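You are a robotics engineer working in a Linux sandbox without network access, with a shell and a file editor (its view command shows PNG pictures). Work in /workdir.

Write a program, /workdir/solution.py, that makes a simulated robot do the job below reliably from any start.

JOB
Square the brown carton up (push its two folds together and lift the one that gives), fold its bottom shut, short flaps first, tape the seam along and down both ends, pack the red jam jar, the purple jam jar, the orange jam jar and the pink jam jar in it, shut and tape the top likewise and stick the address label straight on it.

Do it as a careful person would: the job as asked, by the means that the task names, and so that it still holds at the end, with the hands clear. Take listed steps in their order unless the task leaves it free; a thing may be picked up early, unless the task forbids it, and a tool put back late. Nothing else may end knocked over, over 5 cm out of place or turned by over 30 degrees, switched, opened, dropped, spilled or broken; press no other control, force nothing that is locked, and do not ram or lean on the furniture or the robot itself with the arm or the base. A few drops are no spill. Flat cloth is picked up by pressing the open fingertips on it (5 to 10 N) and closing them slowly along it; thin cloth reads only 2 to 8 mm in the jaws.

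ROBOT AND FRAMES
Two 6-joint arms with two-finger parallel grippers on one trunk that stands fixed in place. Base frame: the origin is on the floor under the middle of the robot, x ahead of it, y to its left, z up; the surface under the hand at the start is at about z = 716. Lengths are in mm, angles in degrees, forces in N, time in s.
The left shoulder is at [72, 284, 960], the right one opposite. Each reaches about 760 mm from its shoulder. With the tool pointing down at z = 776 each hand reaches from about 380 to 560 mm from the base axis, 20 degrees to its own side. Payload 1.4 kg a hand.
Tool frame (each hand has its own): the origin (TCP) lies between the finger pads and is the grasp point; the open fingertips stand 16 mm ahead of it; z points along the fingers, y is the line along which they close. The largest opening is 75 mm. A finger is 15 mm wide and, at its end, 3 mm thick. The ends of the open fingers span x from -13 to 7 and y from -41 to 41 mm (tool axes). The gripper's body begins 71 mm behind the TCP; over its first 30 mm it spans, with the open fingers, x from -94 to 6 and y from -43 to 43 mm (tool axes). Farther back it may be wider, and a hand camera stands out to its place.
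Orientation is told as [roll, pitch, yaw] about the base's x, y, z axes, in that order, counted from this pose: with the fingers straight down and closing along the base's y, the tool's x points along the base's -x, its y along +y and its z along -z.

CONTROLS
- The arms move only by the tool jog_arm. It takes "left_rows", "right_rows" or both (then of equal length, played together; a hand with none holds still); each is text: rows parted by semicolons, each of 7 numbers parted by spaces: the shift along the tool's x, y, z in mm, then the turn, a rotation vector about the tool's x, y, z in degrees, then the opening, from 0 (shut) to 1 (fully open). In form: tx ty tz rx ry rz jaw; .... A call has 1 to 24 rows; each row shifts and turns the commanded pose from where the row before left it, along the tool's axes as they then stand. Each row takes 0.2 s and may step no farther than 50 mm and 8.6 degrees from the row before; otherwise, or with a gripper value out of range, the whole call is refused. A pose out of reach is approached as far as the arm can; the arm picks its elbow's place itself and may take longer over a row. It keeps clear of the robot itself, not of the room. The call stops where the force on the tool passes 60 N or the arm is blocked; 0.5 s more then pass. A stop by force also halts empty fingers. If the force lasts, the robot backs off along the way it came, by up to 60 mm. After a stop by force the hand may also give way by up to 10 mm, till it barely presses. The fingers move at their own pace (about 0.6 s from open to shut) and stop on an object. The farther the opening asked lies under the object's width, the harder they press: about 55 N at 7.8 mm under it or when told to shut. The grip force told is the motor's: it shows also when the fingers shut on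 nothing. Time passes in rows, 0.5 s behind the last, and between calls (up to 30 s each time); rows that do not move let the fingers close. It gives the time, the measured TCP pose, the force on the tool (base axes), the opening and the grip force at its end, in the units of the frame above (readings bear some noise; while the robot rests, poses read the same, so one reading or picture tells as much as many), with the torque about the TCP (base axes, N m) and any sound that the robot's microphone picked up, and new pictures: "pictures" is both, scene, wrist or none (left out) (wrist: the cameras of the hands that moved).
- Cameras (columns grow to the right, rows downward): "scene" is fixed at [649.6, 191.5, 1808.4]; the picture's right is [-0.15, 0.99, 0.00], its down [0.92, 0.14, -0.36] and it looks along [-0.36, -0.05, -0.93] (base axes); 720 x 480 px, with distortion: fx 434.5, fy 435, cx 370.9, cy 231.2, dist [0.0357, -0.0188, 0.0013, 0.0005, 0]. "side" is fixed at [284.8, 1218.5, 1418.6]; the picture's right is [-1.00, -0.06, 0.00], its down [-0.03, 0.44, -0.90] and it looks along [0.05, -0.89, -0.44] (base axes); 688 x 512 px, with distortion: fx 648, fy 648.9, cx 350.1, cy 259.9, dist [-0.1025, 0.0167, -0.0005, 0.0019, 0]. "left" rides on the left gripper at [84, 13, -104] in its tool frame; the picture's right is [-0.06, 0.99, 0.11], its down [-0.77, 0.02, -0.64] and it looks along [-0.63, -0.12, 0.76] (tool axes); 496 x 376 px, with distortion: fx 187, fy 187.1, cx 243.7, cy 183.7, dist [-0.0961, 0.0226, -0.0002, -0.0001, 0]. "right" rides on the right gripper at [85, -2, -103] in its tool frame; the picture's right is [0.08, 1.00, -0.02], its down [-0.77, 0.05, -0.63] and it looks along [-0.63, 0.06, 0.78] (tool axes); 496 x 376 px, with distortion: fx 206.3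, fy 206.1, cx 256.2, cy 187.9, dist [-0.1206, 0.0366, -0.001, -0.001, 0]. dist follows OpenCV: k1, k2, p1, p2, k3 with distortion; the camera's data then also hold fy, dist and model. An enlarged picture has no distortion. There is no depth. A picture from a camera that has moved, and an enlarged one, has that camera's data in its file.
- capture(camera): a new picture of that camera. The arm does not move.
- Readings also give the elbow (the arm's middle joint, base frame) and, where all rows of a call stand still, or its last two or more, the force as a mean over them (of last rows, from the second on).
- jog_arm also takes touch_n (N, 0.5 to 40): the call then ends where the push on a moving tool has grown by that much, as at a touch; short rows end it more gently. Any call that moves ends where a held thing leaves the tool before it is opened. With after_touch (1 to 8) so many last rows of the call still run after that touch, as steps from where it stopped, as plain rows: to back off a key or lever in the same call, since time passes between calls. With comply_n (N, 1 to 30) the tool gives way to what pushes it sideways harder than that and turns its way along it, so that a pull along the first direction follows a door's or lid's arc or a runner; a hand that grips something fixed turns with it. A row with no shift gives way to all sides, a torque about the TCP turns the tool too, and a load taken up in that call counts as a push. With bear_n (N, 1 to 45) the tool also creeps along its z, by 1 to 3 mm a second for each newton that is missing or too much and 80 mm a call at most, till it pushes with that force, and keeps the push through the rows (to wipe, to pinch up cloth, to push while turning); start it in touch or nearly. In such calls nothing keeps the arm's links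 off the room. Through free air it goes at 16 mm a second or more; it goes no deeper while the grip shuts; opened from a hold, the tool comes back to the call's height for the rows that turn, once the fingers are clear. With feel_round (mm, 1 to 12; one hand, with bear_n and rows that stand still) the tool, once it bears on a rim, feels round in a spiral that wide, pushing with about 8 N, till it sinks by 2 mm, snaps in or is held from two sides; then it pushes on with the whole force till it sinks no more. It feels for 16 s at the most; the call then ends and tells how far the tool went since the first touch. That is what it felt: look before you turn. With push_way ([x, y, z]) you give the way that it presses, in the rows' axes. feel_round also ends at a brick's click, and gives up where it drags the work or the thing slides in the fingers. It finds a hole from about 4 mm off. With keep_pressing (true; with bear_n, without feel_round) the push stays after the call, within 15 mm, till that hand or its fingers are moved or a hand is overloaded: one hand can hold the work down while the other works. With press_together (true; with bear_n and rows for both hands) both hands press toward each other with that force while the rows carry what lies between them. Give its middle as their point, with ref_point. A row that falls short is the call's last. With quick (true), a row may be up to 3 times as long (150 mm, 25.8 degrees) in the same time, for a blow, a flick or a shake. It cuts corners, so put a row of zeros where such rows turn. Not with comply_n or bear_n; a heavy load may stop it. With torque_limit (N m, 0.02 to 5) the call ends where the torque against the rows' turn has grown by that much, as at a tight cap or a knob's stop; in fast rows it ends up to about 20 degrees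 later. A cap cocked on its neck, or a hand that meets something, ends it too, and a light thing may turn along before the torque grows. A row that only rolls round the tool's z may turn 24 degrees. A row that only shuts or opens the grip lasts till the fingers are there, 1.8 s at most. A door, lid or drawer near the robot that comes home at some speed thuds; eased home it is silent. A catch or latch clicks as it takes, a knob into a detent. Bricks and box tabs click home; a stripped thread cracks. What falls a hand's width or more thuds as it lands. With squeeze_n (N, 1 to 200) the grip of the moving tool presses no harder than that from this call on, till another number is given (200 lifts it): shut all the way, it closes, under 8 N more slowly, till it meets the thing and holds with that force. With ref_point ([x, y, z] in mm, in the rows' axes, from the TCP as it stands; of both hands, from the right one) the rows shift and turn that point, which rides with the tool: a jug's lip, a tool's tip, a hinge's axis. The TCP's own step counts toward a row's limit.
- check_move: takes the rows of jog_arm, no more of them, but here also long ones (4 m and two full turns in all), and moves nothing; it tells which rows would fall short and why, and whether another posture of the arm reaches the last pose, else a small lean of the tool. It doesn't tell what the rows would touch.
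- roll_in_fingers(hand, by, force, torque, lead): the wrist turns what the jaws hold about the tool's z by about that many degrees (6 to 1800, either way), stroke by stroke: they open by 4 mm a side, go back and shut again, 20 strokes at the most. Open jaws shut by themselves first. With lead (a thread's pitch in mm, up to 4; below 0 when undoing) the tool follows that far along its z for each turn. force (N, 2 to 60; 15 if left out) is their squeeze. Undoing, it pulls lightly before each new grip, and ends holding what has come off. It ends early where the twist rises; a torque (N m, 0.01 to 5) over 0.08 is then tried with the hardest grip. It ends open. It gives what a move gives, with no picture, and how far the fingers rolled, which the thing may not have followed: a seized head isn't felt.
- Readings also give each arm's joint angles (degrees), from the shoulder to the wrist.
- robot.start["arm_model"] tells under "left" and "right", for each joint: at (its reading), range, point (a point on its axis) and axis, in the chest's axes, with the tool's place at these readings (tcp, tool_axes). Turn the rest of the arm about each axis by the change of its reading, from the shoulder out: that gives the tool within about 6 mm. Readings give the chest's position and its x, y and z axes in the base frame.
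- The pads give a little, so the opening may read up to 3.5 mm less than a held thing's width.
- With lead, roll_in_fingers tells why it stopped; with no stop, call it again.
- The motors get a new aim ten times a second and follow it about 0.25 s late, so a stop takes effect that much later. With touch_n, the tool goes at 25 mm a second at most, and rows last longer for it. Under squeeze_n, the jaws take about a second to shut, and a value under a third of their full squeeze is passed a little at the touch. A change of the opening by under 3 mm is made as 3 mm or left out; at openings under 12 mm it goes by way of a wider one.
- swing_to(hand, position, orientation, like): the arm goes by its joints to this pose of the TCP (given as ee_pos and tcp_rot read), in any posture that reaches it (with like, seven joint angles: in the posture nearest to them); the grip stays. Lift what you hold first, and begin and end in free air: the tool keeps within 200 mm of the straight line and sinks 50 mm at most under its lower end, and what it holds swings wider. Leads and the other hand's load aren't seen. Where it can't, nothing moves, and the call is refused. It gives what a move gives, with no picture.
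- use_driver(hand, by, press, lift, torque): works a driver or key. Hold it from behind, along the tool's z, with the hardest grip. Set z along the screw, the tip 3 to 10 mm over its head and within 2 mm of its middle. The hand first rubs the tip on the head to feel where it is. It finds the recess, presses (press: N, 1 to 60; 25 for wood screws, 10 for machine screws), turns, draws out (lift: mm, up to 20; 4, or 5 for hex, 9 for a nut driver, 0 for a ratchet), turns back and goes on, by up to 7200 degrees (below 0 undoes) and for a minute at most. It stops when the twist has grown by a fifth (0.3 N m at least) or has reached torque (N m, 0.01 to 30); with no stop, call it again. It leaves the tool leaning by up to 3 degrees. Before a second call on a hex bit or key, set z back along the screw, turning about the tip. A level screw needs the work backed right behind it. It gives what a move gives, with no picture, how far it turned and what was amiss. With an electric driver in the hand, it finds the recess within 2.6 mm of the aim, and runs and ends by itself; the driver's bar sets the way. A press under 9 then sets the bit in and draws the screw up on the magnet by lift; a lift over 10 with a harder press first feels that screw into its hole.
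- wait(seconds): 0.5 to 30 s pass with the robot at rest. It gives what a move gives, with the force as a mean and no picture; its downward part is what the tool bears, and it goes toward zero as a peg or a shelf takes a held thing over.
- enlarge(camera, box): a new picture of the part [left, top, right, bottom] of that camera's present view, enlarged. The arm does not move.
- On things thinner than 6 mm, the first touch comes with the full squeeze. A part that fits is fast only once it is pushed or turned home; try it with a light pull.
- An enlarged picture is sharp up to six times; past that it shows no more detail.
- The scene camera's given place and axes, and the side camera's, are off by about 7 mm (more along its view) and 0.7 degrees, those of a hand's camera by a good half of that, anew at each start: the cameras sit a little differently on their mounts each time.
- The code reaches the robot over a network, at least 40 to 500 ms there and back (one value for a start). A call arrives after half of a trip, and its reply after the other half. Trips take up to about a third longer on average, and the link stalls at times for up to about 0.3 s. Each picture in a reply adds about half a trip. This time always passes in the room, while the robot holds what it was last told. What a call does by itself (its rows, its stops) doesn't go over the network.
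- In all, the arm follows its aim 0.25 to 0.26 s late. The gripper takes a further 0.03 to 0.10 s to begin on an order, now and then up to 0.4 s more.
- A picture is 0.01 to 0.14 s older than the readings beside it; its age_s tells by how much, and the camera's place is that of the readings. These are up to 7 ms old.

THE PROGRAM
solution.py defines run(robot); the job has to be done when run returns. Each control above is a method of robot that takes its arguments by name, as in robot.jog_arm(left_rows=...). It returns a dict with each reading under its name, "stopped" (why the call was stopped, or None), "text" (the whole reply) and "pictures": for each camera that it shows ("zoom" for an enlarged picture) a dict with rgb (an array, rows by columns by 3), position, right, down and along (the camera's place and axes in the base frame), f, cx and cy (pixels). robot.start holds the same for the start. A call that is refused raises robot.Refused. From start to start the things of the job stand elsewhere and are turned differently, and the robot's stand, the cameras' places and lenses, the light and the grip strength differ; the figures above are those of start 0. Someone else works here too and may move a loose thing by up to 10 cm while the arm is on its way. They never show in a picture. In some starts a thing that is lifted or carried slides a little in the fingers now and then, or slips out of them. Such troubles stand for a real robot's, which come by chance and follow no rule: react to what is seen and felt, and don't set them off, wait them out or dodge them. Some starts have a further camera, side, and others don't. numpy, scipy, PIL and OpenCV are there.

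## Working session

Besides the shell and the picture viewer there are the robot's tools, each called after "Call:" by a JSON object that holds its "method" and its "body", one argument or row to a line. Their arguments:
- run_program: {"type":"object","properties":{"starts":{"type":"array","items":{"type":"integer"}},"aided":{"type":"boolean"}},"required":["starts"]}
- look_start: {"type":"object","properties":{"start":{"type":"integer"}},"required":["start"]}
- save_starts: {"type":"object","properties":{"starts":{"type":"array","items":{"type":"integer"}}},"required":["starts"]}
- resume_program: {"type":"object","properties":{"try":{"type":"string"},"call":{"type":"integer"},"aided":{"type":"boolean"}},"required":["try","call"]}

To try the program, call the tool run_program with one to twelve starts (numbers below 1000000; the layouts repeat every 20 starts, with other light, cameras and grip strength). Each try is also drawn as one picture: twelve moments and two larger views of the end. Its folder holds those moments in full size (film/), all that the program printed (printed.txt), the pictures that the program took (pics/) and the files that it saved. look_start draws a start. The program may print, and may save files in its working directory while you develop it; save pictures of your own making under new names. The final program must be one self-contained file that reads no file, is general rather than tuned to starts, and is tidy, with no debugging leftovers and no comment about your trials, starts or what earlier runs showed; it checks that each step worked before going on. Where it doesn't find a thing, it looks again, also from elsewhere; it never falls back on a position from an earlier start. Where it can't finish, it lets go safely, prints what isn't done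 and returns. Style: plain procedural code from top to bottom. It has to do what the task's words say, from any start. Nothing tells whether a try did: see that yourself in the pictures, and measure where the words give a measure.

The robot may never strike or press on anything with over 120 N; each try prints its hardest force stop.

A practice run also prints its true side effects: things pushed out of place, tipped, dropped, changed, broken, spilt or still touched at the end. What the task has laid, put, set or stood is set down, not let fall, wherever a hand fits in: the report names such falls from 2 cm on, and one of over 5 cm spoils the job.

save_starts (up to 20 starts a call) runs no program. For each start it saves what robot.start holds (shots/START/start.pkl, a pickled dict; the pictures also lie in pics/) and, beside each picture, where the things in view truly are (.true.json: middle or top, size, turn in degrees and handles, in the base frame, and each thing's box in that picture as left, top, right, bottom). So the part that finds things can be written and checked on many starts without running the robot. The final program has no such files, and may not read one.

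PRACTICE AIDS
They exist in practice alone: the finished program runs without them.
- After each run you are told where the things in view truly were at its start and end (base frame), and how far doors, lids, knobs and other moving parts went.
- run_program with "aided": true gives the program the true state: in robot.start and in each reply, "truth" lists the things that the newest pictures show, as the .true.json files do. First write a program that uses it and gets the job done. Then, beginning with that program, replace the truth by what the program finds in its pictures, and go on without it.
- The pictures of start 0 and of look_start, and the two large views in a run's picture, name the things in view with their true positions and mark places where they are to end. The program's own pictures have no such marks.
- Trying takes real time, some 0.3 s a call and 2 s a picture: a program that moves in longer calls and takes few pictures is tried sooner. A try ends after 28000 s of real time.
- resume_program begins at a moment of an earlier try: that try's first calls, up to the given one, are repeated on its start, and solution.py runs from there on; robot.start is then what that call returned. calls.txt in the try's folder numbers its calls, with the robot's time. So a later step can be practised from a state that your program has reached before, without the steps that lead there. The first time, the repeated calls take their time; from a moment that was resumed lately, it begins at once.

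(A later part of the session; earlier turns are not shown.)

Call:
{"method": "run_program", "body": {
  "starts": [61,63,66,68,70,71,72,73,74,77,78,80],
  "aided": true
}}

```text
start 61: the program ran to its end; ended at 2452 s after 1342 calls; force stops 0; side effects: none; picture: runs/092_start61/film.png
truly, at the start (base frame, mm): brown carton middle [471.0, -79.0, 725.0], turned -97.0 degrees; jam jar middle [461.0, -507.0, 761.0], turned -11.0 degrees; brown carton inside top [430.0, -74.0, 802.0], turned -97.0 degrees; jam jar middle [385.0, -395.0, 761.0], turned -39.0 degrees; jam jar middle [359.0, -484.0, 761.0], turned 137.0 degrees; jam jar middle [467.0, -445.0, 761.0], turned 53.0 degrees; address label middle [544.0, 339.0, 799.0], turned -69.0 degrees; label feeder middle [568.0, 348.0, 761.0], turned -69.0 degrees; red tape gun middle [478.0, 178.0, 753.0], turned -3.0 degrees; jar tray middle [420.0, -449.0, 730.0], turned -25.0 degrees; hand towel middle [260.0, -883.0, 884.0], its own corners [[99.0, -1104.0, 884.0], [398.0, -1112.0, 884.0], [414.0, -670.0, 884.0], [116.0, -662.0, 884.0]], 100% lying open; soap bar drawer middle [293.0, -821.0, 779.0], slid to 0.0 (shut 0.0, open 270.0); brown carton right bottom flap middle [369.0, -243.0, 728.0], turned to -0.0 degrees (shut 90.0, open 0.0)
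truly, at the end (base frame, mm): brown carton middle [458.0, -107.0, 773.0], turned -156.0 degrees; jam jar middle [447.0, 14.0, 763.0], turned -4.0 degrees; brown carton inside top [426.0, -38.0, 731.0], turned -156.0 degrees; jam jar middle [477.0, -48.0, 763.0], turned 76.0 degrees; jam jar middle [366.0, -25.0, 763.0], turned 73.0 degrees; jam jar middle [398.0, -89.0, 763.0], turned 169.0 degrees; address label middle [421.0, -18.0, 824.0], turned -65.0 degrees; hand towel middle [260.0, -883.0, 884.0], its own corners [[99.0, -1104.0, 884.0], [398.0, -1112.0, 884.0], [414.0, -670.0, 884.0], [116.0, -662.0, 884.0]], 100% lying open; soap bar drawer middle [293.0, -821.0, 779.0], slid to 0.0 (shut 0.0, open 270.0)
truly, parts that move: soap bar drawer slides from 0 (shut) to 270 (open) mm: 0 at the start, 0 to 0 on the way, 0 at the end; brown carton right bottom flap turns from 90 (shut) to 0 (open) degrees: -0 at the start, -0 to 103.4 on the way, 89.7 at the end; brown carton back bottom flap turns from 90 (shut) to 0 (open) degrees: 0 at the start, -72.2 to 90.3 on the way, 90 at the end; brown carton back wall turns from 90 (shut) to 0 (open) degrees: 178 at the start, 45 to 178 on the way, 92.1 at the end; brown carton back top flap turns from 90 (shut) to 0 (open) degrees: 0 at the start, -12.8 to 90.3 on the way, 90.1 at the end; brown carton front bottom flap turns from 90 (shut) to 0 (open) degrees: 0 at the start, -0.1 to 90.3 on the way, 90 at the end; brown carton left bottom flap turns from 90 (shut) to 0 (open) degrees: 0 at the start, -3 to 108.2 on the way, 89.7 at the end; brown carton left wall turns from 90 (shut) to 0 (open) degrees: 2 at the start, 2 to 135 on the way, 87.9 at the end
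Could not shut and tape the top: the tape did not run from end to end.
Could not shut and tape the top: the tape did not run from end to end.
Could not shut and tape the top: the tape did not run from end to end.
The carton is packed, taped and labelled.

start 63: the program ran to its end; ended at 1441 s after 699 calls; force stops 1, the hardest at 60 N; side effects: jam label is still touched; picture: runs/092_start63/film.png
truly, at the start (base frame, mm): brown carton middle [342.0, 13.0, 728.0], turned -113.0 degrees; jam jar middle [354.0, -365.0, 765.0], turned 19.0 degrees; brown carton inside top [303.0, 30.0, 805.0], turned -113.0 degrees; jam jar middle [258.0, -346.0, 765.0], turned 100.0 degrees; jam jar middle [233.0, -450.0, 765.0], turned -85.0 degrees; jam jar middle [310.0, -450.0, 765.0], turned -69.0 degrees; address label middle [369.0, 368.0, 802.0], turned -103.0 degrees; label feeder middle [394.0, 362.0, 764.0], turned -103.0 degrees; red tape gun middle [347.0, 216.0, 755.0], turned -2.0 degrees; jar tray middle [278.0, -410.0, 733.0], turned -106.0 degrees; brown carton right top flap middle [348.0, -181.0, 731.0], turned to -0.0 degrees (shut 90.0, open 0.0); brown carton back top flap middle [361.0, -159.0, 737.0], turned to 0.0 degrees (shut 90.0, open 0.0); brown carton right wall middle [272.0, -148.0, 731.0], turned to 2.0 degrees (shut 90.0, open 0.0); brown carton back wall middle [282.0, -125.0, 737.0], turned to 178.0 degrees (shut 90.0, open 0.0); brown carton right bottom flap middle [196.0, -115.0, 731.0], turned to -0.0 degrees (shut 90.0, open 0.0); brown carton left bottom flap middle [276.0, 69.0, 735.0], turned to 0.0 degrees (shut 90.0, open 0.0)
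truly, at the end (base frame, mm): brown carton middle [443.0, -88.0, 776.0], turned -148.0 degrees; jam jar middle [418.0, 31.0, 767.0], turned -41.0 degrees; jam jar middle [458.0, -30.0, 767.0], turned -75.0 degrees; jam jar middle [342.0, -17.0, 767.0], turned -138.0 degrees; jam jar middle [381.0, -80.0, 767.0], turned 52.0 degrees; address label middle [303.0, 435.0, 1099.0], turned -131.0 degrees; hand towel middle [150.0, -846.0, 887.0], its own corners [[-3.0, -1072.0, 887.0], [296.0, -1070.0, 887.0], [296.0, -628.0, 887.0], [-2.0, -630.0, 887.0]], 100% lying open; label feeder middle [394.0, 362.0, 764.0], turned -103.0 degrees; soap bar drawer middle [180.0, -783.0, 782.0], slid to 0.0 (shut 0.0, open 270.0); red tape gun middle [356.0, 212.0, 755.0], turned -3.0 degrees
truly, parts that move: brown carton right top flap turns from 90 (shut) to 0 (open) degrees: -0 at the start, -3.4 to 97.7 on the way, 89.9 at the end; brown carton back top flap turns from 90 (shut) to 0 (open) degrees: 0 at the start, -1.2 to 90.3 on the way, 90.2 at the end; brown carton right wall turns from 90 (shut) to 0 (open) degrees: 2 at the start, 2 to 135 on the way, 87.4 at the end; brown carton back wall turns from 90 (shut) to 0 (open) degrees: 178 at the start, 45 to 178 on the way, 92.6 at the end; brown carton right bottom flap turns from 90 (shut) to 0 (open) degrees: -0 at the start, -0.2 to 99.4 on the way, 89.7 at the end; brown carton left bottom flap turns from 90 (shut) to 0 (open) degrees: 0 at the start, -3.3 to 98.1 on the way, 89.7 at the end; soap bar drawer slides from 0 (shut) to 270 (open) mm: 0 at the start, 0 to 0 on the way, 0 at the end; moth block drawer slides from 0 (shut) to 270 (open) mm: 0 at the start, 0 to 0 on the way, 0 at the end
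Could not pack the orange jam jar: stopped in row 5 (right hand): the held thing left the tool; the commanded pose is now the measured one.
Could not stick the label on: stopped in row 1 (left hand): the force on the tool passed its limit at 60 N (the readings are from after the stop); the commanded pose is now the measured one.
Could not stick the label on: the label was not found.
Could not stick the label on: the label was not found.
Could not stick the label on: the label was not found.
Not done: stick the label on.

start 66: the program ran to its end; ended at 1223 s after 716 calls; force stops 0; side effects: none; picture: runs/092_start66/film.png
truly, at the start (base frame, mm): brown carton middle [403.0, 57.0, 726.0], turned -77.0 degrees; jam jar middle [435.0, -270.0, 765.0], turned -175.0 degrees; brown carton inside top [362.0, 48.0, 803.0], turned -77.0 degrees; jam jar middle [530.0, -333.0, 765.0], turned -123.0 degrees; jam jar middle [535.0, -263.0, 765.0], turned -13.0 degrees; jam jar middle [437.0, -339.0, 765.0], turned 102.0 degrees; address label middle [500.0, 518.0, 799.0], turned -106.0 degrees; hand towel middle [317.0, -743.0, 885.0], its own corners [[172.0, -975.0, 885.0], [471.0, -962.0, 885.0], [456.0, -520.0, 885.0], [157.0, -532.0, 885.0]], 100% lying open; red tape gun middle [466.0, 323.0, 753.0], turned 4.0 degrees; soap bar drawer middle [345.0, -678.0, 780.0], slid to 0.0 (shut 0.0, open 270.0); label feeder middle [525.0, 511.0, 762.0], turned -106.0 degrees; jar tray middle [491.0, -297.0, 730.0], turned 9.0 degrees; brown carton left wall middle [397.0, 82.0, 733.0], turned to 2.0 degrees (shut 90.0, open 0.0); brown carton left bottom flap middle [317.0, 64.0, 733.0], turned to 0.0 degrees (shut 90.0, open 0.0); brown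 carton left top flap middle [478.0, 100.0, 733.0], turned to 0.0 degrees (shut 90.0, open 0.0)
truly, at the end (base frame, mm): brown carton middle [458.0, -108.0, 774.0], turned -149.0 degrees; jam jar middle [439.0, 12.0, 767.0], turned 65.0 degrees; brown carton inside top [418.0, -42.0, 732.0], turned -149.0 degrees; jam jar middle [475.0, -47.0, 767.0], turned 58.0 degrees; jam jar middle [363.0, -34.0, 767.0], turned -71.0 degrees; jam jar middle [398.0, -94.0, 767.0], turned -137.0 degrees; address label middle [415.0, -24.0, 832.0], turned 121.0 degrees; hand towel middle [317.0, -743.0, 885.0], its own corners [[172.0, -975.0, 885.0], [471.0, -962.0, 885.0], [456.0, -520.0, 885.0], [157.0, -532.0, 885.0]], 100% lying open
truly, parts that move: soap bar drawer slides from 0 (shut) to 270 (open) mm: 0 at the start, 0 to 0 on the way, 0 at the end; brown carton left wall turns from 90 (shut) to 0 (open) degrees: 2 at the start, 2 to 105.9 on the way, 92 at the end; brown carton left bottom flap turns from 90 (shut) to 0 (open) degrees: 0 at the start, -3 to 100.2 on the way, 89.7 at the end; brown carton left top flap turns from 90 (shut) to 0 (open) degrees: 0 at the start, -1.9 to 100.4 on the way, 89.8 at the end; moth block drawer slides from 0 (shut) to 270 (open) mm: 0 at the start, 0 to 0 on the way, 0 at the end; brown carton back bottom flap turns from 90 (shut) to 0 (open) degrees: 0 at the start, -67.1 to 90.3 on the way, 90 at the end; brown carton back wall turns from 90 (shut) to 0 (open) degrees: 178 at the start, 45 to 178 on the way, 88 at the end; brown carton front top flap turns from 90 (shut) to 0 (open) degrees: 0 at the start, -2.4 to 90.3 on the way, 88.3 at the end
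Could not stick the label on: the label is not straight on the carton.
Could not stick the label on: the label was not found.
Could not stick the label on: the label was not found.
Could not stick the label on: the label was not found.
Not done: stick the label on.

start 68: the program ran to its end; ended at 1295 s after 636 calls; force stops 0; side effects: none; picture: runs/092_start68/film.png
truly, at the start (base frame, mm): brown carton middle [490.0, 56.0, 728.0], turned -92.0 degrees; jam jar middle [404.0, -410.0, 764.0], turned 81.0 degrees; brown carton inside top [448.0, 58.0, 805.0], turned -92.0 degrees; jam jar middle [425.0, -314.0, 764.0], turned 14.0 degrees; jam jar middle [522.0, -363.0, 764.0], turned -23.0 degrees; jam jar middle [469.0, -422.0, 764.0], turned -18.0 degrees; address label middle [417.0, 453.0, 802.0], turned -76.0 degrees; hand towel middle [326.0, -770.0, 887.0], its own corners [[190.0, -1007.0, 887.0], [488.0, -983.0, 887.0], [457.0, -541.0, 887.0], [159.0, -565.0, 887.0]], 100% lying open; soap bar drawer middle [352.0, -704.0, 782.0], slid to 0.0 (shut 0.0, open 270.0); label feeder middle [442.0, 459.0, 764.0], turned -76.0 degrees; red tape gun middle [457.0, 305.0, 755.0], turned -5.0 degrees; jar tray middle [469.0, -369.0, 733.0], turned -112.0 degrees; brown carton left bottom flap middle [408.0, 84.0, 735.0], turned to 0.0 degrees (shut 90.0, open 0.0)
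truly, at the end (base frame, mm): brown carton middle [375.0, 23.0, 776.0], turned 35.0 degrees; jam jar middle [432.0, 15.0, 766.0], turned 25.0 degrees; brown carton inside top [419.0, -40.0, 734.0], turned 35.0 degrees; jam jar middle [476.0, -47.0, 766.0], turned 139.0 degrees; jam jar middle [402.0, -97.0, 766.0], turned 108.0 degrees; address label middle [403.0, -27.0, 827.0], turned 124.0 degrees; hand towel middle [326.0, -770.0, 887.0], its own corners [[190.0, -1007.0, 887.0], [488.0, -983.0, 887.0], [457.0, -541.0, 887.0], [159.0, -565.0, 887.0]], 100% lying open; soap bar drawer middle [352.0, -704.0, 782.0], slid to 0.0 (shut 0.0, open 270.0)
truly, parts that move: soap bar drawer slides from 0 (shut) to 270 (open) mm: 0 at the start, 0 to 0 on the way, 0 at the end; brown carton left bottom flap turns from 90 (shut) to 0 (open) degrees: 0 at the start, 0 to 105.7 on the way, 89.7 at the end; moth block drawer slides from 0 (shut) to 270 (open) mm: 0 at the start, 0 to 0 on the way, 0 at the end; brown carton back bottom flap turns from 90 (shut) to 0 (open) degrees: 0 at the start, -67 to 90.3 on the way, 90 at the end; brown carton back wall turns from 90 (shut) to 0 (open) degrees: 178 at the start, 45 to 178 on the way, 88.2 at the end; brown carton front bottom flap turns from 90 (shut) to 0 (open) degrees: 0 at the start, -0.1 to 90.3 on the way, 90 at the end; brown carton left wall turns from 90 (shut) to 0 (open) degrees: 2 at the start, 2 to 92.6 on the way, 91.8 at the end; brown carton back top flap turns from 90 (shut) to 0 (open) degrees: 0 at the start, -1.3 to 90.3 on the way, 90 at the end
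The carton is packed, taped and labelled.

start 70: the program ran to its end; ended at 1201 s after 670 calls; force stops 0; side effects: none; picture: runs/092_start70/film.png
truly, at the start (base frame, mm): brown carton middle [360.0, 188.0, 722.0], turned -88.0 degrees; jam jar middle [407.0, -265.0, 759.0], turned -36.0 degrees; brown carton inside top [318.0, 187.0, 799.0], turned -88.0 degrees; jam jar middle [459.0, -202.0, 759.0], turned -87.0 degrees; jam jar middle [336.0, -184.0, 759.0], turned -140.0 degrees; jam jar middle [422.0, -131.0, 759.0], turned 127.0 degrees; address label middle [370.0, 560.0, 796.0], turned -51.0 degrees; brown carton left wall middle [359.0, 214.0, 729.0], turned to 2.0 degrees (shut 90.0, open 0.0); brown carton left top flap middle [442.0, 217.0, 729.0], turned to 0.0 degrees (shut 90.0, open 0.0); brown carton left bottom flap middle [277.0, 210.0, 729.0], turned to 0.0 degrees (shut 90.0, open 0.0); brown carton front top flap middle [447.0, 192.0, 722.0], turned to 0.0 degrees (shut 90.0, open 0.0); brown carton front bottom flap middle [274.0, 185.0, 722.0], turned to 0.0 degrees (shut 90.0, open 0.0); brown carton back wall middle [366.0, 39.0, 731.0], turned to 178.0 degrees (shut 90.0, open 0.0); brown carton back bottom flap middle [280.0, 35.0, 731.0], turned to 0.0 degrees (shut 90.0, open 0.0); jar tray middle [410.0, -191.0, 726.0], turned 132.0 degrees; brown carton back top flap middle [452.0, 42.0, 731.0], turned to 0.0 degrees (shut 90.0, open 0.0)
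truly, at the end (base frame, mm): brown carton middle [449.0, 6.0, 770.0], turned -144.0 degrees; jam jar middle [421.0, 124.0, 761.0], turned -104.0 degrees; brown carton inside top [403.0, 68.0, 728.0], turned -144.0 degrees; jam jar middle [461.0, 66.0, 761.0], turned 50.0 degrees; jam jar middle [351.0, 72.0, 761.0], turned 166.0 degrees; jam jar middle [389.0, 16.0, 761.0], turned -107.0 degrees; address label middle [391.0, 88.0, 823.0], turned 125.0 degrees; hand towel middle [337.0, -679.0, 881.0], its own corners [[210.0, -920.0, 881.0], [507.0, -886.0, 881.0], [460.0, -446.0, 881.0], [163.0, -480.0, 881.0]], 100% lying open; soap bar drawer middle [361.0, -612.0, 776.0], slid to 0.0 (shut 0.0, open 270.0); label feeder middle [390.0, 576.0, 758.0], turned -50.0 degrees
truly, parts that move: brown carton left wall turns from 90 (shut) to 0 (open) degrees: 2 at the start, 2 to 106.1 on the way, 90.7 at the end; brown carton left top flap turns from 90 (shut) to 0 (open) degrees: 0 at the start, -0.6 to 98.1 on the way, 89.7 at the end; brown carton left bottom flap turns from 90 (shut) to 0 (open) degrees: 0 at the start, -2.6 to 98.8 on the way, 89.7 at the end; brown carton front top flap turns from 90 (shut) to 0 (open) degrees: 0 at the start, -5.9 to 90.3 on the way, 88.5 at the end; brown carton front bottom flap turns from 90 (shut) to 0 (open) degrees: 0 at the start, -0.6 to 90.3 on the way, 90 at the end; brown carton back wall turns from 90 (shut) to 0 (open) degrees: 178 at the start, 45 to 178 on the way, 89.3 at the end; brown carton back bottom flap turns from 90 (shut) to 0 (open) degrees: 0 at the start, -69.2 to 90.3 on the way, 90 at the end; brown carton back top flap turns from 90 (shut) to 0 (open) degrees: 0 at the start, -9.4 to 90.3 on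 the way, 90.1 at the end
Could not stick the label on: no free way for the arm.
The carton is packed, taped and labelled.

start 71: the program ran to its end; ended at 1107 s after 633 calls; force stops 0; side effects: none; picture: runs/092_start71/film.png
truly, at the start (base frame, mm): brown carton middle [348.0, 9.0, 730.0], turned -93.0 degrees; jam jar middle [367.0, -402.0, 765.0], turned 61.0 degrees; brown carton inside top [306.0, 11.0, 807.0], turned -93.0 degrees; jam jar middle [301.0, -464.0, 765.0], turned 128.0 degrees; jam jar middle [327.0, -524.0, 765.0], turned -150.0 degrees; jam jar middle [400.0, -490.0, 765.0], turned -28.0 degrees; address label middle [375.0, 349.0, 803.0], turned -93.0 degrees; label feeder middle [401.0, 348.0, 766.0], turned -93.0 degrees; red tape gun middle [370.0, 208.0, 757.0], turned -20.0 degrees; hand towel middle [155.0, -862.0, 889.0], its own corners [[0.0, -1087.0, 889.0], [299.0, -1088.0, 889.0], [304.0, -645.0, 889.0], [5.0, -644.0, 889.0]], 100% lying open; soap bar drawer middle [186.0, -799.0, 784.0], slid to 0.0 (shut 0.0, open 270.0); jar tray middle [350.0, -479.0, 734.0], turned -149.0 degrees; brown carton left bottom flap middle [267.0, 38.0, 736.0], turned to 0.0 degrees (shut 90.0, open 0.0); brown carton left wall middle [349.0, 34.0, 736.0], turned to 2.0 degrees (shut 90.0, open 0.0); brown carton left top flap middle [431.0, 29.0, 736.0], turned to 0.0 degrees (shut 90.0, open 0.0); brown carton front bottom flap middle [261.0, 13.0, 730.0], turned to 0.0 degrees (shut 90.0, open 0.0)
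truly, at the end (base frame, mm): brown carton middle [445.0, -116.0, 778.0], turned -140.0 degrees; jam jar middle [408.0, 2.0, 767.0], turned 11.0 degrees; brown carton inside top [396.0, -57.0, 736.0], turned -140.0 degrees; jam jar middle [455.0, -54.0, 767.0], turned -54.0 degrees; jam jar middle [338.0, -58.0, 767.0], turned 160.0 degrees; jam jar middle [386.0, -113.0, 767.0], turned 103.0 degrees; address label middle [376.0, -45.0, 828.0], turned 128.0 degrees; hand towel middle [155.0, -862.0, 889.0], its own corners [[0.0, -1087.0, 889.0], [299.0, -1088.0, 889.0], [304.0, -645.0, 889.0], [5.0, -644.0, 889.0]], 100% lying open; soap bar drawer middle [186.0, -799.0, 784.0], slid to 0.0 (shut 0.0, open 270.0); jar tray middle [350.0, -479.0, 734.0], turned -149.0 degrees
truly, parts that move: soap bar drawer slides from 0 (shut) to 270 (open) mm: 0 at the start, 0 to 0 on the way, 0 at the end; brown carton left bottom flap turns from 90 (shut) to 0 (open) degrees: 0 at the start, -3.3 to 98.6 on the way, 89.7 at the end; brown carton left wall turns from 90 (shut) to 0 (open) degrees: 2 at the start, 2 to 135 on the way, 90.7 at the end; brown carton left top flap turns from 90 (shut) to 0 (open) degrees: 0 at the start, -1.4 to 101.2 on the way, 89.9 at the end; brown carton front bottom flap turns from 90 (shut) to 0 (open) degrees: 0 at the start, -0.1 to 90.3 on the way, 90 at the end; brown carton right wall turns from 90 (shut) to 0 (open) degrees: 2 at the start, 2 to 135 on the way, 90.7 at the end; brown carton right top flap turns from 90 (shut) to 0 (open) degrees: -0 at the start, -2.5 to 100.4 on the way, 89.9 at the end; brown carton right bottom flap turns from 90 (shut) to 0 (open) degrees: -0 at the start, -0.1 to 99.9 on the way, 89.7 at the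 end
The carton is packed, taped and labelled.

start 72: the program ran to its end; ended at 1186 s after 678 calls; force stops 0; side effects: none; picture: runs/092_start72/film.png
truly, at the start (base frame, mm): brown carton middle [437.0, -86.0, 714.0], turned -87.0 degrees; jam jar middle [433.0, -513.0, 749.0], turned -130.0 degrees; brown carton inside top [395.0, -88.0, 791.0], turned -87.0 degrees; jam jar middle [431.0, -449.0, 749.0], turned 111.0 degrees; jam jar middle [372.0, -431.0, 749.0], turned -137.0 degrees; jam jar middle [351.0, -510.0, 749.0], turned 84.0 degrees; address label middle [445.0, 341.0, 787.0], turned -98.0 degrees; label feeder middle [471.0, 337.0, 750.0], turned -98.0 degrees; hand towel middle [260.0, -885.0, 873.0], its own corners [[100.0, -1107.0, 873.0], [399.0, -1114.0, 873.0], [413.0, -671.0, 873.0], [114.0, -664.0, 873.0]], 100% lying open; soap bar drawer middle [292.0, -822.0, 768.0], slid to 0.0 (shut 0.0, open 270.0); red tape gun middle [473.0, 167.0, 741.0], turned -3.0 degrees; jar tray middle [390.0, -479.0, 718.0], turned -93.0 degrees; piston middle [577.0, 375.0, 560.0], turned -94.0 degrees
truly, at the end (base frame, mm): brown carton middle [466.0, -111.0, 762.0], turned -151.0 degrees; jam jar middle [454.0, 8.0, 751.0], turned -132.0 degrees; brown carton inside top [429.0, -44.0, 720.0], turned -151.0 degrees; jam jar middle [486.0, -54.0, 751.0], turned -130.0 degrees; jam jar middle [375.0, -33.0, 751.0], turned 138.0 degrees; jam jar middle [409.0, -99.0, 751.0], turned -157.0 degrees; address label middle [414.0, -29.0, 812.0], turned 117.0 degrees; hand towel middle [260.0, -885.0, 873.0], its own corners [[100.0, -1107.0, 873.0], [399.0, -1114.0, 873.0], [413.0, -671.0, 873.0], [114.0, -664.0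, 873.0]], 100% lying open; soap bar drawer middle [292.0, -822.0, 768.0], slid to 0.0 (shut 0.0, open 270.0)
truly, parts that move: soap bar drawer slides from 0 (shut) to 270 (open) mm: 0 at the start, 0 to 0 on the way, 0 at the end; brown carton back bottom flap turns from 90 (shut) to 0 (open) degrees: 0 at the start, -76.7 to 90.3 on the way, 90 at the end; brown carton back wall turns from 90 (shut) to 0 (open) degrees: 178 at the start, 45 to 178 on the way, 88.8 at the end; brown carton back top flap turns from 90 (shut) to 0 (open) degrees: 0 at the start, -0.8 to 90.3 on the way, 90.1 at the end; brown carton front bottom flap turns from 90 (shut) to 0 (open) degrees: 0 at the start, -2 to 90.3 on the way, 90 at the end; brown carton left bottom flap turns from 90 (shut) to 0 (open) degrees: 0 at the start, -3.6 to 100.2 on the way, 89.7 at the end; brown carton left wall turns from 90 (shut) to 0 (open) degrees: 2 at the start, 2 to 135 on the way, 91.2 at the end; brown carton right wall turns from 90 (shut) to 0 (open) degrees: 2 at the start, 2 to 135 on the way, 91.2 at the end
Could not pack the purple jam jar: no free way for the arm.
The carton is packed, taped and labelled.

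start 73: the program ran to its end; ended at 1166 s after 673 calls; force stops 0; side effects: none; picture: runs/092_start73/film.png
truly, at the start (base frame, mm): brown carton middle [337.0, 91.0, 714.0], turned -99.0 degrees; jam jar middle [455.0, -335.0, 751.0], turned 73.0 degrees; brown carton inside top [295.0, 97.0, 790.0], turned -99.0 degrees; jam jar middle [413.0, -236.0, 751.0], turned 63.0 degrees; jam jar middle [391.0, -371.0, 751.0], turned 72.0 degrees; jam jar middle [347.0, -274.0, 751.0], turned -46.0 degrees; address label middle [362.0, 433.0, 787.0], turned -83.0 degrees; label feeder middle [388.0, 436.0, 749.0], turned -83.0 degrees; soap bar drawer middle [209.0, -726.0, 767.0], slid to 0.0 (shut 0.0, open 270.0); hand towel middle [179.0, -790.0, 873.0], its own corners [[31.0, -1019.0, 873.0], [330.0, -1011.0, 873.0], [322.0, -569.0, 873.0], [23.0, -577.0, 873.0]], 100% lying open; red tape gun middle [349.0, 285.0, 741.0], turned 0.0 degrees; moth block drawer middle [533.0, -731.0, 767.0], slid to 0.0 (shut 0.0, open 270.0); jar tray middle [402.0, -309.0, 718.0], turned 113.0 degrees; brown carton left bottom flap middle [259.0, 129.0, 720.0], turned to 0.0 degrees (shut 90.0, open 0.0); brown carton left wall middle [341.0, 115.0, 720.0], turned to 2.0 degrees (shut 90.0, open 0.0); brown carton left top flap middle [422.0, 102.0, 720.0], turned to 0.0 degrees (shut 90.0, open 0.0)
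truly, at the end (base frame, mm): brown carton middle [459.0, -29.0, 762.0], turned -137.0 degrees; jam jar middle [416.0, 83.0, 753.0], turned 26.0 degrees; brown carton inside top [407.0, 27.0, 720.0], turned -137.0 degrees; jam jar middle [466.0, 32.0, 753.0], turned -164.0 degrees; jam jar middle [349.0, 23.0, 753.0], turned 24.0 degrees; jam jar middle [397.0, -29.0, 753.0], turned 88.0 degrees; address label middle [387.0, 45.0, 814.0], turned 132.0 degrees; hand towel middle [179.0, -790.0, 873.0], its own corners [[31.0, -1019.0, 873.0], [330.0, -1011.0, 873.0], [322.0, -569.0, 873.0], [23.0, -577.0, 873.0]], 100% lying open; soap bar drawer middle [209.0, -726.0, 767.0], slid to 0.0 (shut 0.0, open 270.0)
truly, parts that move: soap bar drawer slides from 0 (shut) to 270 (open) mm: 0 at the start, 0 to 0 on the way, 0 at the end; moth block drawer slides from 0 (shut) to 270 (open) mm: 0 at the start, 0 to 0 on the way, 0 at the end; brown carton left bottom flap turns from 90 (shut) to 0 (open) degrees: 0 at the start, -2.6 to 96.6 on the way, 89.7 at the end; brown carton left wall turns from 90 (shut) to 0 (open) degrees: 2 at the start, 2 to 135 on the way, 90.9 at the end; brown carton left top flap turns from 90 (shut) to 0 (open) degrees: 0 at the start, -2 to 100.5 on the way, 89.8 at the end; brown carton right bottom flap turns from 90 (shut) to 0 (open) degrees: -0 at the start, -0.5 to 98.9 on the way, 89.7 at the end; brown carton right wall turns from 90 (shut) to 0 (open) degrees: 2 at the start, 2 to 135 on the way, 90.9 at the end; brown carton back bottom flap turns from 90 (shut) to 0 (open) degrees: 0 at the start, -73.3 to 90.3 on the way, 90 at the end
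Could not shut and tape the top: the flap does not fold.
The carton is packed, taped and labelled.

start 74: the program ran to its end; ended at 848 s after 473 calls; force stops 0; side effects: none; picture: runs/092_start74/film.png
truly, at the start (base frame, mm): brown carton middle [450.0, 0.0, 717.0], turned -75.0 degrees; jam jar middle [528.0, -445.0, 753.0], turned 168.0 degrees; brown carton inside top [409.0, -10.0, 794.0], turned -75.0 degrees; jam jar middle [460.0, -366.0, 753.0], turned -82.0 degrees; jam jar middle [366.0, -404.0, 753.0], turned -10.0 degrees; jam jar middle [414.0, -466.0, 753.0], turned -165.0 degrees; address label middle [540.0, 400.0, 790.0], turned -119.0 degrees; label feeder middle [563.0, 387.0, 753.0], turned -119.0 degrees; red tape gun middle [476.0, 210.0, 744.0], turned 16.0 degrees; jar tray middle [447.0, -422.0, 721.0], turned -161.0 degrees; hand towel middle [360.0, -872.0, 876.0], its own corners [[221.0, -1107.0, 876.0], [519.0, -1088.0, 876.0], [495.0, -646.0, 876.0], [196.0, -665.0, 876.0]], 100% lying open; soap bar drawer middle [387.0, -807.0, 771.0], slid to 0.0 (shut 0.0, open 270.0)
truly, at the end (base frame, mm): brown carton middle [480.0, -88.0, 768.0], turned -149.0 degrees; jam jar middle [460.0, 29.0, 755.0], turned 49.0 degrees; brown carton inside top [441.0, -23.0, 725.0], turned -149.0 degrees; jam jar middle [497.0, -32.0, 757.0], turned 39.0 degrees; jam jar middle [383.0, -15.0, 755.0], turned -45.0 degrees; jam jar middle [407.0, -405.0, 745.0], turned -177.0 degrees; address label middle [540.0, 400.0, 790.0], turned -119.0 degrees; brown carton right top flap middle [352.0, -74.0, 849.0], turned to -1.4 degrees (shut 90.0, open 0.0)
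truly, parts that move: soap bar drawer slides from 0 (shut) to 270 (open) mm: 0 at the start, 0 to 0 on the way, 0 at the end; brown carton left wall turns from 90 (shut) to 0 (open) degrees: 2 at the start, 2 to 135 on the way, 89.9 at the end; brown carton left bottom flap turns from 90 (shut) to 0 (open) degrees: 0 at the start, -3 to 100.3 on the way, 89.7 at the end; brown carton left top flap turns from 90 (shut) to 0 (open) degrees: 0 at the start, -1.4 to 0.7 on the way, -1.4 at the end; brown carton right bottom flap turns from 90 (shut) to 0 (open) degrees: -0 at the start, -0.4 to 101.8 on the way, 89.7 at the end; brown carton front bottom flap turns from 90 (shut) to 0 (open) degrees: 0 at the start, -0.8 to 90.3 on the way, 88.7 at the end; brown carton back bottom flap turns from 90 (shut) to 0 (open) degrees: 0 at the start, -77 to 90.3 on the way, 90 at the end; brown carton back wall turns from 90 (shut) to 0 (open) degrees: 178 at the start, 45 to 178 on the way, 90.1 at the end
Could not pack the pink jam jar: stopped in row 9 (right hand): the held thing left the tool; the commanded pose is now the measured one.
Could not pack the pink jam jar: the set of jars was not found.
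Could not pack the pink jam jar: the set of jars was not found.
Could not pack the pink jam jar: the set of jars was not found.
Not done: pack the pink jam jar, shut and tape the top, put the tape gun back, stick the label on.

start 77: the program ran to its end; ended at 1184 s after 649 calls; force stops 0; side effects: none; picture: runs/092_start77/film.png
truly, at the start (base frame, mm): brown carton middle [413.0, -35.0, 726.0], turned -88.0 degrees; jam jar middle [502.0, -402.0, 765.0], turned 76.0 degrees; brown carton inside top [371.0, -36.0, 803.0], turned -88.0 degrees; jam jar middle [463.0, -479.0, 765.0], turned 95.0 degrees; jam jar middle [534.0, -498.0, 765.0], turned -80.0 degrees; jam jar middle [436.0, -386.0, 765.0], turned 14.0 degrees; address label middle [367.0, 360.0, 799.0], turned -115.0 degrees; label feeder middle [390.0, 349.0, 762.0], turned -115.0 degrees; red tape gun middle [424.0, 184.0, 753.0], turned 2.0 degrees; soap bar drawer middle [328.0, -824.0, 780.0], slid to 0.0 (shut 0.0, open 270.0); hand towel middle [302.0, -889.0, 885.0], its own corners [[166.0, -1126.0, 885.0], [464.0, -1102.0, 885.0], [433.0, -661.0, 885.0], [135.0, -684.0, 885.0]], 100% lying open; jar tray middle [482.0, -444.0, 730.0], turned -171.0 degrees; brown carton left bottom flap middle [330.0, -13.0, 732.0], turned to 0.0 degrees (shut 90.0, open 0.0); brown carton right bottom flap middle [336.0, -213.0, 729.0], turned to -0.0 degrees (shut 90.0, open 0.0)
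truly, at the end (base frame, mm): brown carton middle [446.0, -114.0, 774.0], turned -149.0 degrees; jam jar middle [428.0, 9.0, 767.0], turned 16.0 degrees; brown carton inside top [407.0, -48.0, 732.0], turned -149.0 degrees; jam jar middle [464.0, -52.0, 767.0], turned -145.0 degrees; jam jar middle [348.0, -34.0, 767.0], turned 136.0 degrees; jam jar middle [385.0, -97.0, 767.0], turned 135.0 degrees; address label middle [399.0, -32.0, 824.0], turned 121.0 degrees; hand towel middle [302.0, -889.0, 885.0], its own corners [[166.0, -1126.0, 885.0], [464.0, -1102.0, 885.0], [433.0, -661.0, 885.0], [135.0, -684.0, 885.0]], 100% lying open; soap bar drawer middle [328.0, -824.0, 780.0], slid to 0.0 (shut 0.0, open 270.0)
truly, parts that move: soap bar drawer slides from 0 (shut) to 270 (open) mm: 0 at the start, 0 to 0 on the way, 0 at the end; brown carton left bottom flap turns from 90 (shut) to 0 (open) degrees: 0 at the start, -2.9 to 102.4 on the way, 89.7 at the end; brown carton right bottom flap turns from 90 (shut) to 0 (open) degrees: -0 at the start, -0.1 to 103.7 on the way, 89.7 at the end; brown carton back bottom flap turns from 90 (shut) to 0 (open) degrees: 0 at the start, -65.3 to 90.3 on the way, 90 at the end; brown carton right wall turns from 90 (shut) to 0 (open) degrees: 2 at the start, 2 to 135 on the way, 91 at the end; brown carton back wall turns from 90 (shut) to 0 (open) degrees: 178 at the start, 45 to 178 on the way, 89 at the end; brown carton left wall turns from 90 (shut) to 0 (open) degrees: 2 at the start, 2 to 106.1 on the way, 91 at the end; brown carton back top flap turns from 90 (shut) to 0 (open) degrees: 0 at the start, -0.7 to 90.3 on the way, 90.2 at the end
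The carton is packed, taped and labelled.

start 78: the program ran to its end; ended at 1220 s after 655 calls; force stops 0; side effects: none; picture: runs/092_start78/film.png
truly, at the start (base frame, mm): brown carton middle [428.0, 98.0, 715.0], turned -111.0 degrees; jam jar middle [416.0, -338.0, 752.0], turned -123.0 degrees; brown carton inside top [389.0, 114.0, 792.0], turned -111.0 degrees; jam jar middle [388.0, -271.0, 752.0], turned -77.0 degrees; jam jar middle [461.0, -255.0, 752.0], turned -79.0 degrees; jam jar middle [513.0, -317.0, 752.0], turned -17.0 degrees; address label middle [495.0, 429.0, 789.0], turned -59.0 degrees; hand towel middle [301.0, -788.0, 874.0], its own corners [[158.0, -1021.0, 874.0], [457.0, -1006.0, 874.0], [439.0, -564.0, 874.0], [140.0, -578.0, 874.0]], 100% lying open; red tape gun middle [420.0, 277.0, 742.0], turned 2.0 degrees; label feeder middle [517.0, 443.0, 751.0], turned -59.0 degrees; soap bar drawer middle [329.0, -723.0, 769.0], slid to 0.0 (shut 0.0, open 270.0); brown carton left bottom flap middle [360.0, 152.0, 722.0], turned to 0.0 degrees (shut 90.0, open 0.0); jar tray middle [438.0, -301.0, 720.0], turned -67.0 degrees; brown carton front bottom flap middle [347.0, 130.0, 715.0], turned to 0.0 degrees (shut 90.0, open 0.0); brown carton left wall middle [437.0, 122.0, 722.0], turned to 2.0 degrees (shut 90.0, open 0.0)
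truly, at the end (base frame, mm): brown carton middle [388.0, 32.0, 763.0], turned 35.0 degrees; jam jar middle [456.0, 13.0, 754.0], turned -155.0 degrees; brown carton inside top [431.0, -31.0, 721.0], turned 35.0 degrees; jam jar middle [498.0, -43.0, 754.0], turned 46.0 degrees; jam jar middle [374.0, -27.0, 754.0], turned -111.0 degrees; jam jar middle [416.0, -92.0, 754.0], turned 109.0 degrees; address label middle [421.0, -9.0, 813.0], turned -55.0 degrees; hand towel middle [301.0, -788.0, 874.0], its own corners [[158.0, -1021.0, 874.0], [457.0, -1006.0, 874.0], [439.0, -564.0, 874.0], [140.0, -578.0, 874.0]], 100% lying open; soap bar drawer middle [329.0, -723.0, 769.0], slid to 0.0 (shut 0.0, open 270.0)
truly, parts that move: soap bar drawer slides from 0 (shut) to 270 (open) mm: 0 at the start, 0 to 0 on the way, 0 at the end; brown carton left bottom flap turns from 90 (shut) to 0 (open) degrees: 0 at the start, 0 to 101.5 on the way, 89.7 at the end; brown carton front bottom flap turns from 90 (shut) to 0 (open) degrees: 0 at the start, -0.1 to 90.3 on the way, 90 at the end; brown carton left wall turns from 90 (shut) to 0 (open) degrees: 2 at the start, 2 to 92.5 on the way, 90.7 at the end; moth block drawer slides from 0 (shut) to 270 (open) mm: 0 at the start, 0 to 0 on the way, 0 at the end; brown carton back top flap turns from 90 (shut) to 0 (open) degrees: 0 at the start, -1.1 to 90.8 on the way, 90.2 at the end; brown carton right top flap turns from 90 (shut) to 0 (open) degrees: -0 at the start, -2.3 to 99.8 on the way, 89.9 at the end; brown carton back wall turns from 90 (shut) to 0 (open) degrees: 178 at the start, 45 to 178 on the way, 89.3 at the end
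The carton is packed, taped and labelled.

start 80: the program ran to its end; ended at 1159 s after 658 calls; force stops 1, the hardest at 60 N; side effects: none; picture: runs/092_start80/film.png
truly, at the start (base frame, mm): brown carton middle [369.0, 43.0, 718.0], turned -121.0 degrees; jam jar middle [200.0, -473.0, 756.0], turned 165.0 degrees; brown carton inside top [333.0, 65.0, 794.0], turned -121.0 degrees; jam jar middle [276.0, -470.0, 756.0], turned 31.0 degrees; jam jar middle [204.0, -359.0, 756.0], turned -46.0 degrees; jam jar middle [298.0, -369.0, 756.0], turned 140.0 degrees; address label middle [305.0, 418.0, 791.0], turned -88.0 degrees; brown carton back bottom flap middle [218.0, -41.0, 727.0], turned to 0.0 degrees (shut 90.0, open 0.0); brown carton back wall middle [292.0, -85.0, 727.0], turned to 178.0 degrees (shut 90.0, open 0.0); brown carton front bottom flap middle [295.0, 88.0, 718.0], turned to 0.0 degrees (shut 90.0, open 0.0); brown carton left bottom flap middle [311.0, 107.0, 724.0], turned to 0.0 degrees (shut 90.0, open 0.0); brown carton right bottom flap middle [208.0, -64.0, 720.0], turned to -0.0 degrees (shut 90.0, open 0.0); brown carton left wall middle [382.0, 65.0, 724.0], turned to 2.0 degrees (shut 90.0, open 0.0); brown carton right wall middle [279.0, -107.0, 720.0], turned to 2.0 degrees (shut 90.0, open 0.0); brown carton back top flap middle [366.0, -129.0, 727.0], turned to 0.0 degrees (shut 90.0, open 0.0); brown carton front top flap middle [443.0, -1.0, 718.0], turned to 0.0 degrees (shut 90.0, open 0.0)
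truly, at the end (base frame, mm): brown carton middle [454.0, -52.0, 766.0], turned -140.0 degrees; brown carton inside top [405.0, 7.0, 724.0], turned -140.0 degrees; jam jar middle [462.0, 11.0, 759.0], turned 161.0 degrees; jam jar middle [390.0, -44.0, 759.0], turned -54.0 degrees; address label middle [391.0, 26.0, 816.0], turned 130.0 degrees; hand towel middle [186.0, -833.0, 877.0], its own corners [[44.0, -1067.0, 877.0], [343.0, -1050.0, 877.0], [322.0, -608.0, 877.0], [24.0, -625.0, 877.0]], 100% lying open; soap bar drawer middle [213.0, -768.0, 771.0], slid to 0.0 (shut 0.0, open 270.0); jar tray middle [259.0, -417.0, 721.0], turned 173.0 degrees; label feeder middle [331.0, 419.0, 753.0], turned -88.0 degrees
truly, parts that move: brown carton back bottom flap turns from 90 (shut) to 0 (open) degrees: 0 at the start, -73.5 to 90.3 on the way, 90 at the end; brown carton back wall turns from 90 (shut) to 0 (open) degrees: 178 at the start, 45 to 178 on the way, 89.1 at the end; brown carton front bottom flap turns from 90 (shut) to 0 (open) degrees: 0 at the start, -0.1 to 90.3 on the way, 90 at the end; brown carton left bottom flap turns from 90 (shut) to 0 (open) degrees: 0 at the start, -3.4 to 97.1 on the way, 89.7 at the end; brown carton right bottom flap turns from 90 (shut) to 0 (open) degrees: -0 at the start, -0.1 to 96.6 on the way, 89.7 at the end; brown carton left wall turns from 90 (shut) to 0 (open) degrees: 2 at the start, 2 to 135 on the way, 90.9 at the end; brown carton right wall turns from 90 (shut) to 0 (open) degrees: 2 at the start, 2 to 135 on the way, 90.9 at the end; brown carton back top flap turns from 90 (shut) to 0 (open) degrees: 0 at the start, -0.5 to 90.3 on the way, 90.2 at the end
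Could not stick the label on: stopped in row 1 (left hand): the force on the tool passed its limit at 60 N (the readings are from after the stop); the commanded pose is now the measured one.
The carton is packed, taped and labelled.
```

```bash
cd /workdir; cat src/i_pack.py src/j_label.py
```

```text
# ---------------------------------------------------------------- packing the jars

JAMS = {"red": (1.05, 0.2, -0.8), "purple": (0.4, -0.1, -0.9), "orange": (0.7, 0.85, -0.4), "pink": (0.85, -0.1, -0.3)}
SLOTS = {"red": (46, 36), "purple": (46, -36), "orange": (-46, 36), "pink": (-46, -36)}
ON_LID = vec(-2, 0, -3)


def jam_samples(view, lids, lid):
    """The colours that a picture shows of a jar's side, between its lid and its paper band."""
    toward = atan(*(view["eye"] - lid[:3])[1::-1]) + np.linspace(-45, 45, 9)
    points = lid[:3] + lid[3] * np.array([(1.08 * cos(angle), 1.08 * sin(angle), -down) for angle in toward for down in (0.75, 0.9, 1.05)])
    nearer = jar_boxes([one for one in lids if norm(one[:3] - view["eye"]) < norm(lid[:3] - view["eye"])])
    seen = in_sight(view, points) & ~pierced(view, points, joined(disc(lid[:3] - 10 * UP, lid[3] + 3), *[slab(*box) for box in nearer]))
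    return sample(view["hues"], project(view, points[None]))[0][seen]


def first_jar(robot, lids, colours):
    """The lid of the jar with the first of the colours."""
    views = []
    for count in (3, 6) if len(lids) > 1 else ():
        for q in survey_postures(robot, "right", np.array(lids)[:, :3] - 20 * UP, (0.5, 0.7), 260, count):
            swing(robot, right=(*forward("right", q), 0.0))
            views.append(look(robot, "right"))
        samples = [np.vstack([jam_samples(view, lids, lid) for view in views]) for lid in lids]
        if min(map(len, samples)) >= 12:
            seen, known = np.array([np.median(some, axis=0) for some in samples]), np.array([JAMS[colour] for colour in colours])
            log("jams", *[fm(lid[:2]) + fm(x * 100) + str(len(k)) for lid, x, k in zip(lids, seen, samples)], fm(sorted((seen[list(order)] * known).sum() for order in itertools.permutations(range(len(lids))))[-2:], 2))  #DEV
            return lids[max(itertools.permutations(range(len(lids))), key=lambda order: (seen[list(order)] * known).sum())[0]]
    if len(lids) > 1:
        raise Trouble("the jams' colours cannot be seen")
    return lids[0]


def jar_grasp(lid):
    """The tool's axes for taking a jar by its lid, as upright as the reach and the neighbours allow."""
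    def merit(option):
        R = about(2, option[0]) @ about(1, option[1]) @ about(0, option[2]) @ DOWN_POSE
        least = ease([hold("right", lid[:3] + UP * rise, R, 1.0, at=ON_LID) for rise in (0, 28)], ())
        return min(least, 16) + min(least, 24) / 4 - norm(option[1:]) / 2 - abs(wrap(option[0])) / 100, R

    best = max(grid(np.arange(-180, 180, 12), (0, 5, -5, 10, -10, 16, -16), (0, 6, -6)), key=lambda option: merit(option)[0])
    log("grasp", fm(best), "%.0f" % merit(best)[0])  #DEV
    return merit(best)[1]


def take_jar(robot, colours):
    """Takes the jar of the first of the colours that are left, and gives its height."""
    for _ in range(4):
        lids = see_jars(robot, overview(robot), len(colours))
        lid = first_jar(robot, lids, colours)
        others = jar_boxes([one for one in lids if one is not lid])
        S["things"]["jars"] = others
        R = jar_grasp(lid)
        S["things"]["jars"] = jar_boxes(lids)
        swing(robot, watching("left", carton_frame()[0], 40), tip("right", lid[:3] + 55 * UP, R, 1.0))
        again = find_lids(look(robot, "right"), lid, 45, lid[2] - S["table"], lid[3] + np.arange(-0.5, 2.1, 0.5))
        if again and norm(again[0][:2] - lid[:2]) < 25:
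            break
    else:
        raise Trouble("the jar does not stay in its place")
    # The hand's camera judges best across its view.
    lid[:2] += (R @ ((again[0] - lid)[:3] @ R * (0.5, 1, 0)))[:2]
    height, around = JAR_SHAPE * lid[3], [hold("right", lid[:3], R, 1.0, at=ON_LID)]
    home_in(robot, ROOM, shifted(around, 28 * UP))
    work(robot, ROOM, around, step=8)
    grip(robot, right=0.0)
    peek_jars(robot, "gripped")  #DEV
    if abs(opening("right") - 2 * lid[3]) > 7:
        raise Trouble("the jar was missed")
    S["things"]["jars"] = others
    take_up(ROOM, [hold("right", lid[:3], R, at=ON_LID)], np.array([(*ON_LID - down * R[2], lid[3] + 4) for down in (22, height - 22)]), 1.4, -30 * R[2])
    work(robot, ROOM, [hold("right", lid[:3] + UP * rise, R, at=ON_LID) for rise in (28, 98)])
    return ON_LID - height * R[2]


def pack_jar(robot, colour):
    foot = take_jar(robot, list(JAMS)[list(JAMS).index(colour):])
    x, y = SLOTS[colour]

    def lowered(height, jaw=0.0):
        return [hold("right", vec(x, y, height + 2 * CARD - ON_BOTTOM), axes(-UP, y * Y), jaw, at=foot)]

    def locate(robot):
        return see_standing(robot, ("left",), free=())

    frame = approach(robot, locate(robot), lowered(192), locate)
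    home_in(robot, frame, lowered(188))
    home_in(robot, frame, sum(map(lowered, np.linspace(165, 45, 5)), []), step=12)
    work(robot, frame, lowered(20), lowered(-2), step=8)
    peek_jars(robot, "in", frame)  #DEV
    if opening("right") < 35:
        raise Trouble("the jar was lost")
    let_loose("right")
    work(robot, frame, lowered(0))
    jaw = (opening("right") + 14) / 75
    grip(robot, right=jaw)
    work(robot, frame, *[lowered(height, jaw) for height in np.linspace(25, 160, 6)], step=15)
    peek_jars(robot, "out", frame)  #DEV
    lid = frame[0] + frame[1] @ vec(x, y, 0), 30, norm(foot - ON_LID) + 2 * CARD
    search(robot, "packed jar", lambda _, view: find_lids(view, *lid, clearness=0.38) or None, "right", look(robot, "right"))


# ---------------------------------------------------------------- the label

# The label's frame lies at its middle, with x from its free end into the feeder.

def label_pinch(bearing, side, tilt, jaw):
    """The left hand's fingers over and under the label's free end, which they bend up by a tilt."""
    way, bend = vec(cos(bearing), sin(bearing), 0), about(1, tilt)
    point = bend @ vec(-5 - 9 * abs(way[1]), -18 * way[1], 0) - 34 * X
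    return [hold("left", point, bend @ axes(way, side * np.cross(way, UP)), jaw, at=vec(-3, 0, 14))]


def label_taking(bearing, side, tilt):
    """The pinch as it comes to the label, as its lower finger lifts the label's end, and as it peels the label off."""
    below = 23 * vec(cos(tilt) - 1, 0, -sin(tilt)) + 37 * vec(sin(tilt), 0, cos(tilt)) - 10 * UP
    lifting = [shifted(label_pinch(bearing, side, tilt, 0.3 + 0.7 * part), part * below)[0] for part in np.linspace(1, 0, 11)]
    peeling = [shifted(label_pinch(bearing, side, max(tilt, least), 0.0), vec(x, 0, z))[0] for x, z, least in ((6, 45, 30), (25, 125, 45))]
    return shifted(lifting[:1], vec(-8, 0, 15), 30) + shifted(lifting[:1], -8 * X, 25) + lifting + peeling


def label_laying(bearing, side, tilt):
    """The pinch as it comes down with the label's hanging end first, and as it leaves."""
    pinch, freed = (label_pinch(bearing, side, tilt, jaw) for jaw in (0.0, 0.15))
    landing = [shifted(pinch, vec(x, 0, z))[0] for x, z in ((40, 115), (40, 72), (18, 48), (6, 24), (1, 7))]
    return landing + shifted(freed, 7 * UP, 30) + shifted(freed, 70 * UP, 35)


def label_presser(x, force):
    """The right hand's fingertips on the label, told in the carton's axes."""
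    return [hold("right", vec(x, 20, ON_BOTTOM), lean(vec(0.6, 1, 0), 35, -X), 0.0, -UP * force)]


def label_spot(end):
    """Where the label goes, with its free end toward the robot (1) or away from it (-1)."""
    middle, A = carton_frame()
    return middle + A @ vec(0, 22, ON_BOTTOM), A * (end, end, 1)


def see_label(robot):
    S["label"] = search(robot, "label", find_label, "left")
    S["things"]["feeder"] = feeder_boxes(S["label"])
    return lying(S["label"], FEEDER_HEIGHT)


def label_grasp():
    """The holds for taking and for laying the label that leave most room, and which way round it is laid."""
    def taking(bearing, side, tilt):
        holds = label_taking(bearing, side, tilt)
        return min(ease(moved(lying(S["label"], FEEDER_HEIGHT), holds), ("feeder",)), 20) - tilt / 4, holds, tilt

    def laying(bearing, side, tilt, end):
        holds = label_laying(bearing, side, tilt)
        pair = moved(label_spot(end), holds[-2:-1]) + moved(carton_frame(), label_presser(30 * end, 0))
        gap = balls_gap(*[balls(hand, joints(hand, point - R @ at, R)) for hand, point, R, _, _, at in pair])
        return min(ease(moved(label_spot(end), holds)), gap - 10, 20) - tilt / 4, holds, end, tilt

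    options = [(max((taking(*grasp, tilt) for tilt in range(14, 70, 6)), key=lambda one: one[0]),
                max((laying(*grasp, *way) for way in grid((34, 42, 50, 58), (1, -1))), key=lambda one: one[0]), grasp)
               for grasp in grid(np.arange(-60, 70, 10), (1, -1))]
    take, lay, grasp = max(options, key=lambda option: option[0][0] + option[1][0] - abs(option[2][0]) / 15)
    log("label grasp", fm(grasp), "take %d: %.0f" % (take[2], take[0] + take[2] / 4), "lay", fm(lay[2:]), "%.0f" % (lay[0] + lay[3] / 4))  #DEV
    return take[1], *lay[1:3]


def check_label(robot):
    view, (middle, A) = overview(robot), see_standing(robot, (), HANDS)
    peek_label(robot, "done", (middle, A))  #DEV
    place = search(robot, "label", lambda robot, view: find_label(robot, view, 2 * ON_BOTTOM, middle), "left", view)
    corners = (placed(place, grid((-57, 57), (-38, 38), [0], [0]))[:, :3] - middle) @ A
    if (np.abs(corners) > HALF_BULK).any() or abs(wrap(place[2] - S["carton"][YAW], 180)) > 8:
        raise Trouble("the label is not straight on the carton")


def stick_label(robot):
    """Peels the label off by its free end, lays it along the seam and dabs it down."""
    watch_carton(robot)
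    see_standing(robot)
    overview(robot)
    frame = see_label(robot)
    taking, laying, end = label_grasp()
    frame = approach(robot, frame, taking[:1], see_label)
    home_in(robot, frame, taking[1:2])
    work(robot, frame, taking[2:3], step=8)
    peek_label(robot, "under")  #DEV
    work(robot, frame, taking[3:-2], step=8)
    peek_label(robot, "lifted")  #DEV
    grip(robot, 0.0)
    peek_label(robot, "shut")  #DEV
    work(robot, frame, taking[-2:], step=5)
    peek_label(robot, "up")  #DEV
    _, _, R, *_, at = laying[0]
    take_up(frame, laying[-3:-2], np.array([(*at + middle @ R, 45) for middle in (vec(20, 0, -20), vec(40, 0, -55))]))
    frame = approach(robot, label_spot(end), laying[:1], lambda robot: see_standing(robot, ()) and label_spot(end))
    missed = find_label(robot, look(robot, "scene"))
    if missed is not None and norm((missed - S["label"])[:2]) < 40:
        let_loose("left")
        raise Trouble("the label was missed")
    home_in(robot, frame, laying[:1])
    peek_label(robot, "over", frame)  #DEV
    work(robot, frame, laying[1:-2], step=6)
    let_loose("left")
    peek_label(robot, "laid", frame)  #DEV
    reach(robot, carton_frame(), shifted(label_presser(30 * end, 0), 50 * UP))
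    work(robot, carton_frame(), label_presser(30 * end, 0), label_presser(30 * end, 6), step=8)
    grip(robot, 0.15)
    work(robot, frame, laying[-2:], step=6)
    peek_label(robot, "back", frame)  #DEV
    swing(robot, aside("left"))
    work(robot, carton_frame(), label_presser(30 * end, 0), shifted(label_presser(30 * end, 0), 20 * UP), step=8)
    for x in end * vec(50, 10, -15, -35, -50):
        hover = shifted(label_presser(x, 0), 20 * UP)
        work(robot, carton_frame(), hover, label_presser(x, 0), label_presser(x, 6), label_presser(x, 0), hover, step=8)
    work(robot, carton_frame(), shifted(hover, 50 * UP))
    check_label(robot)
```

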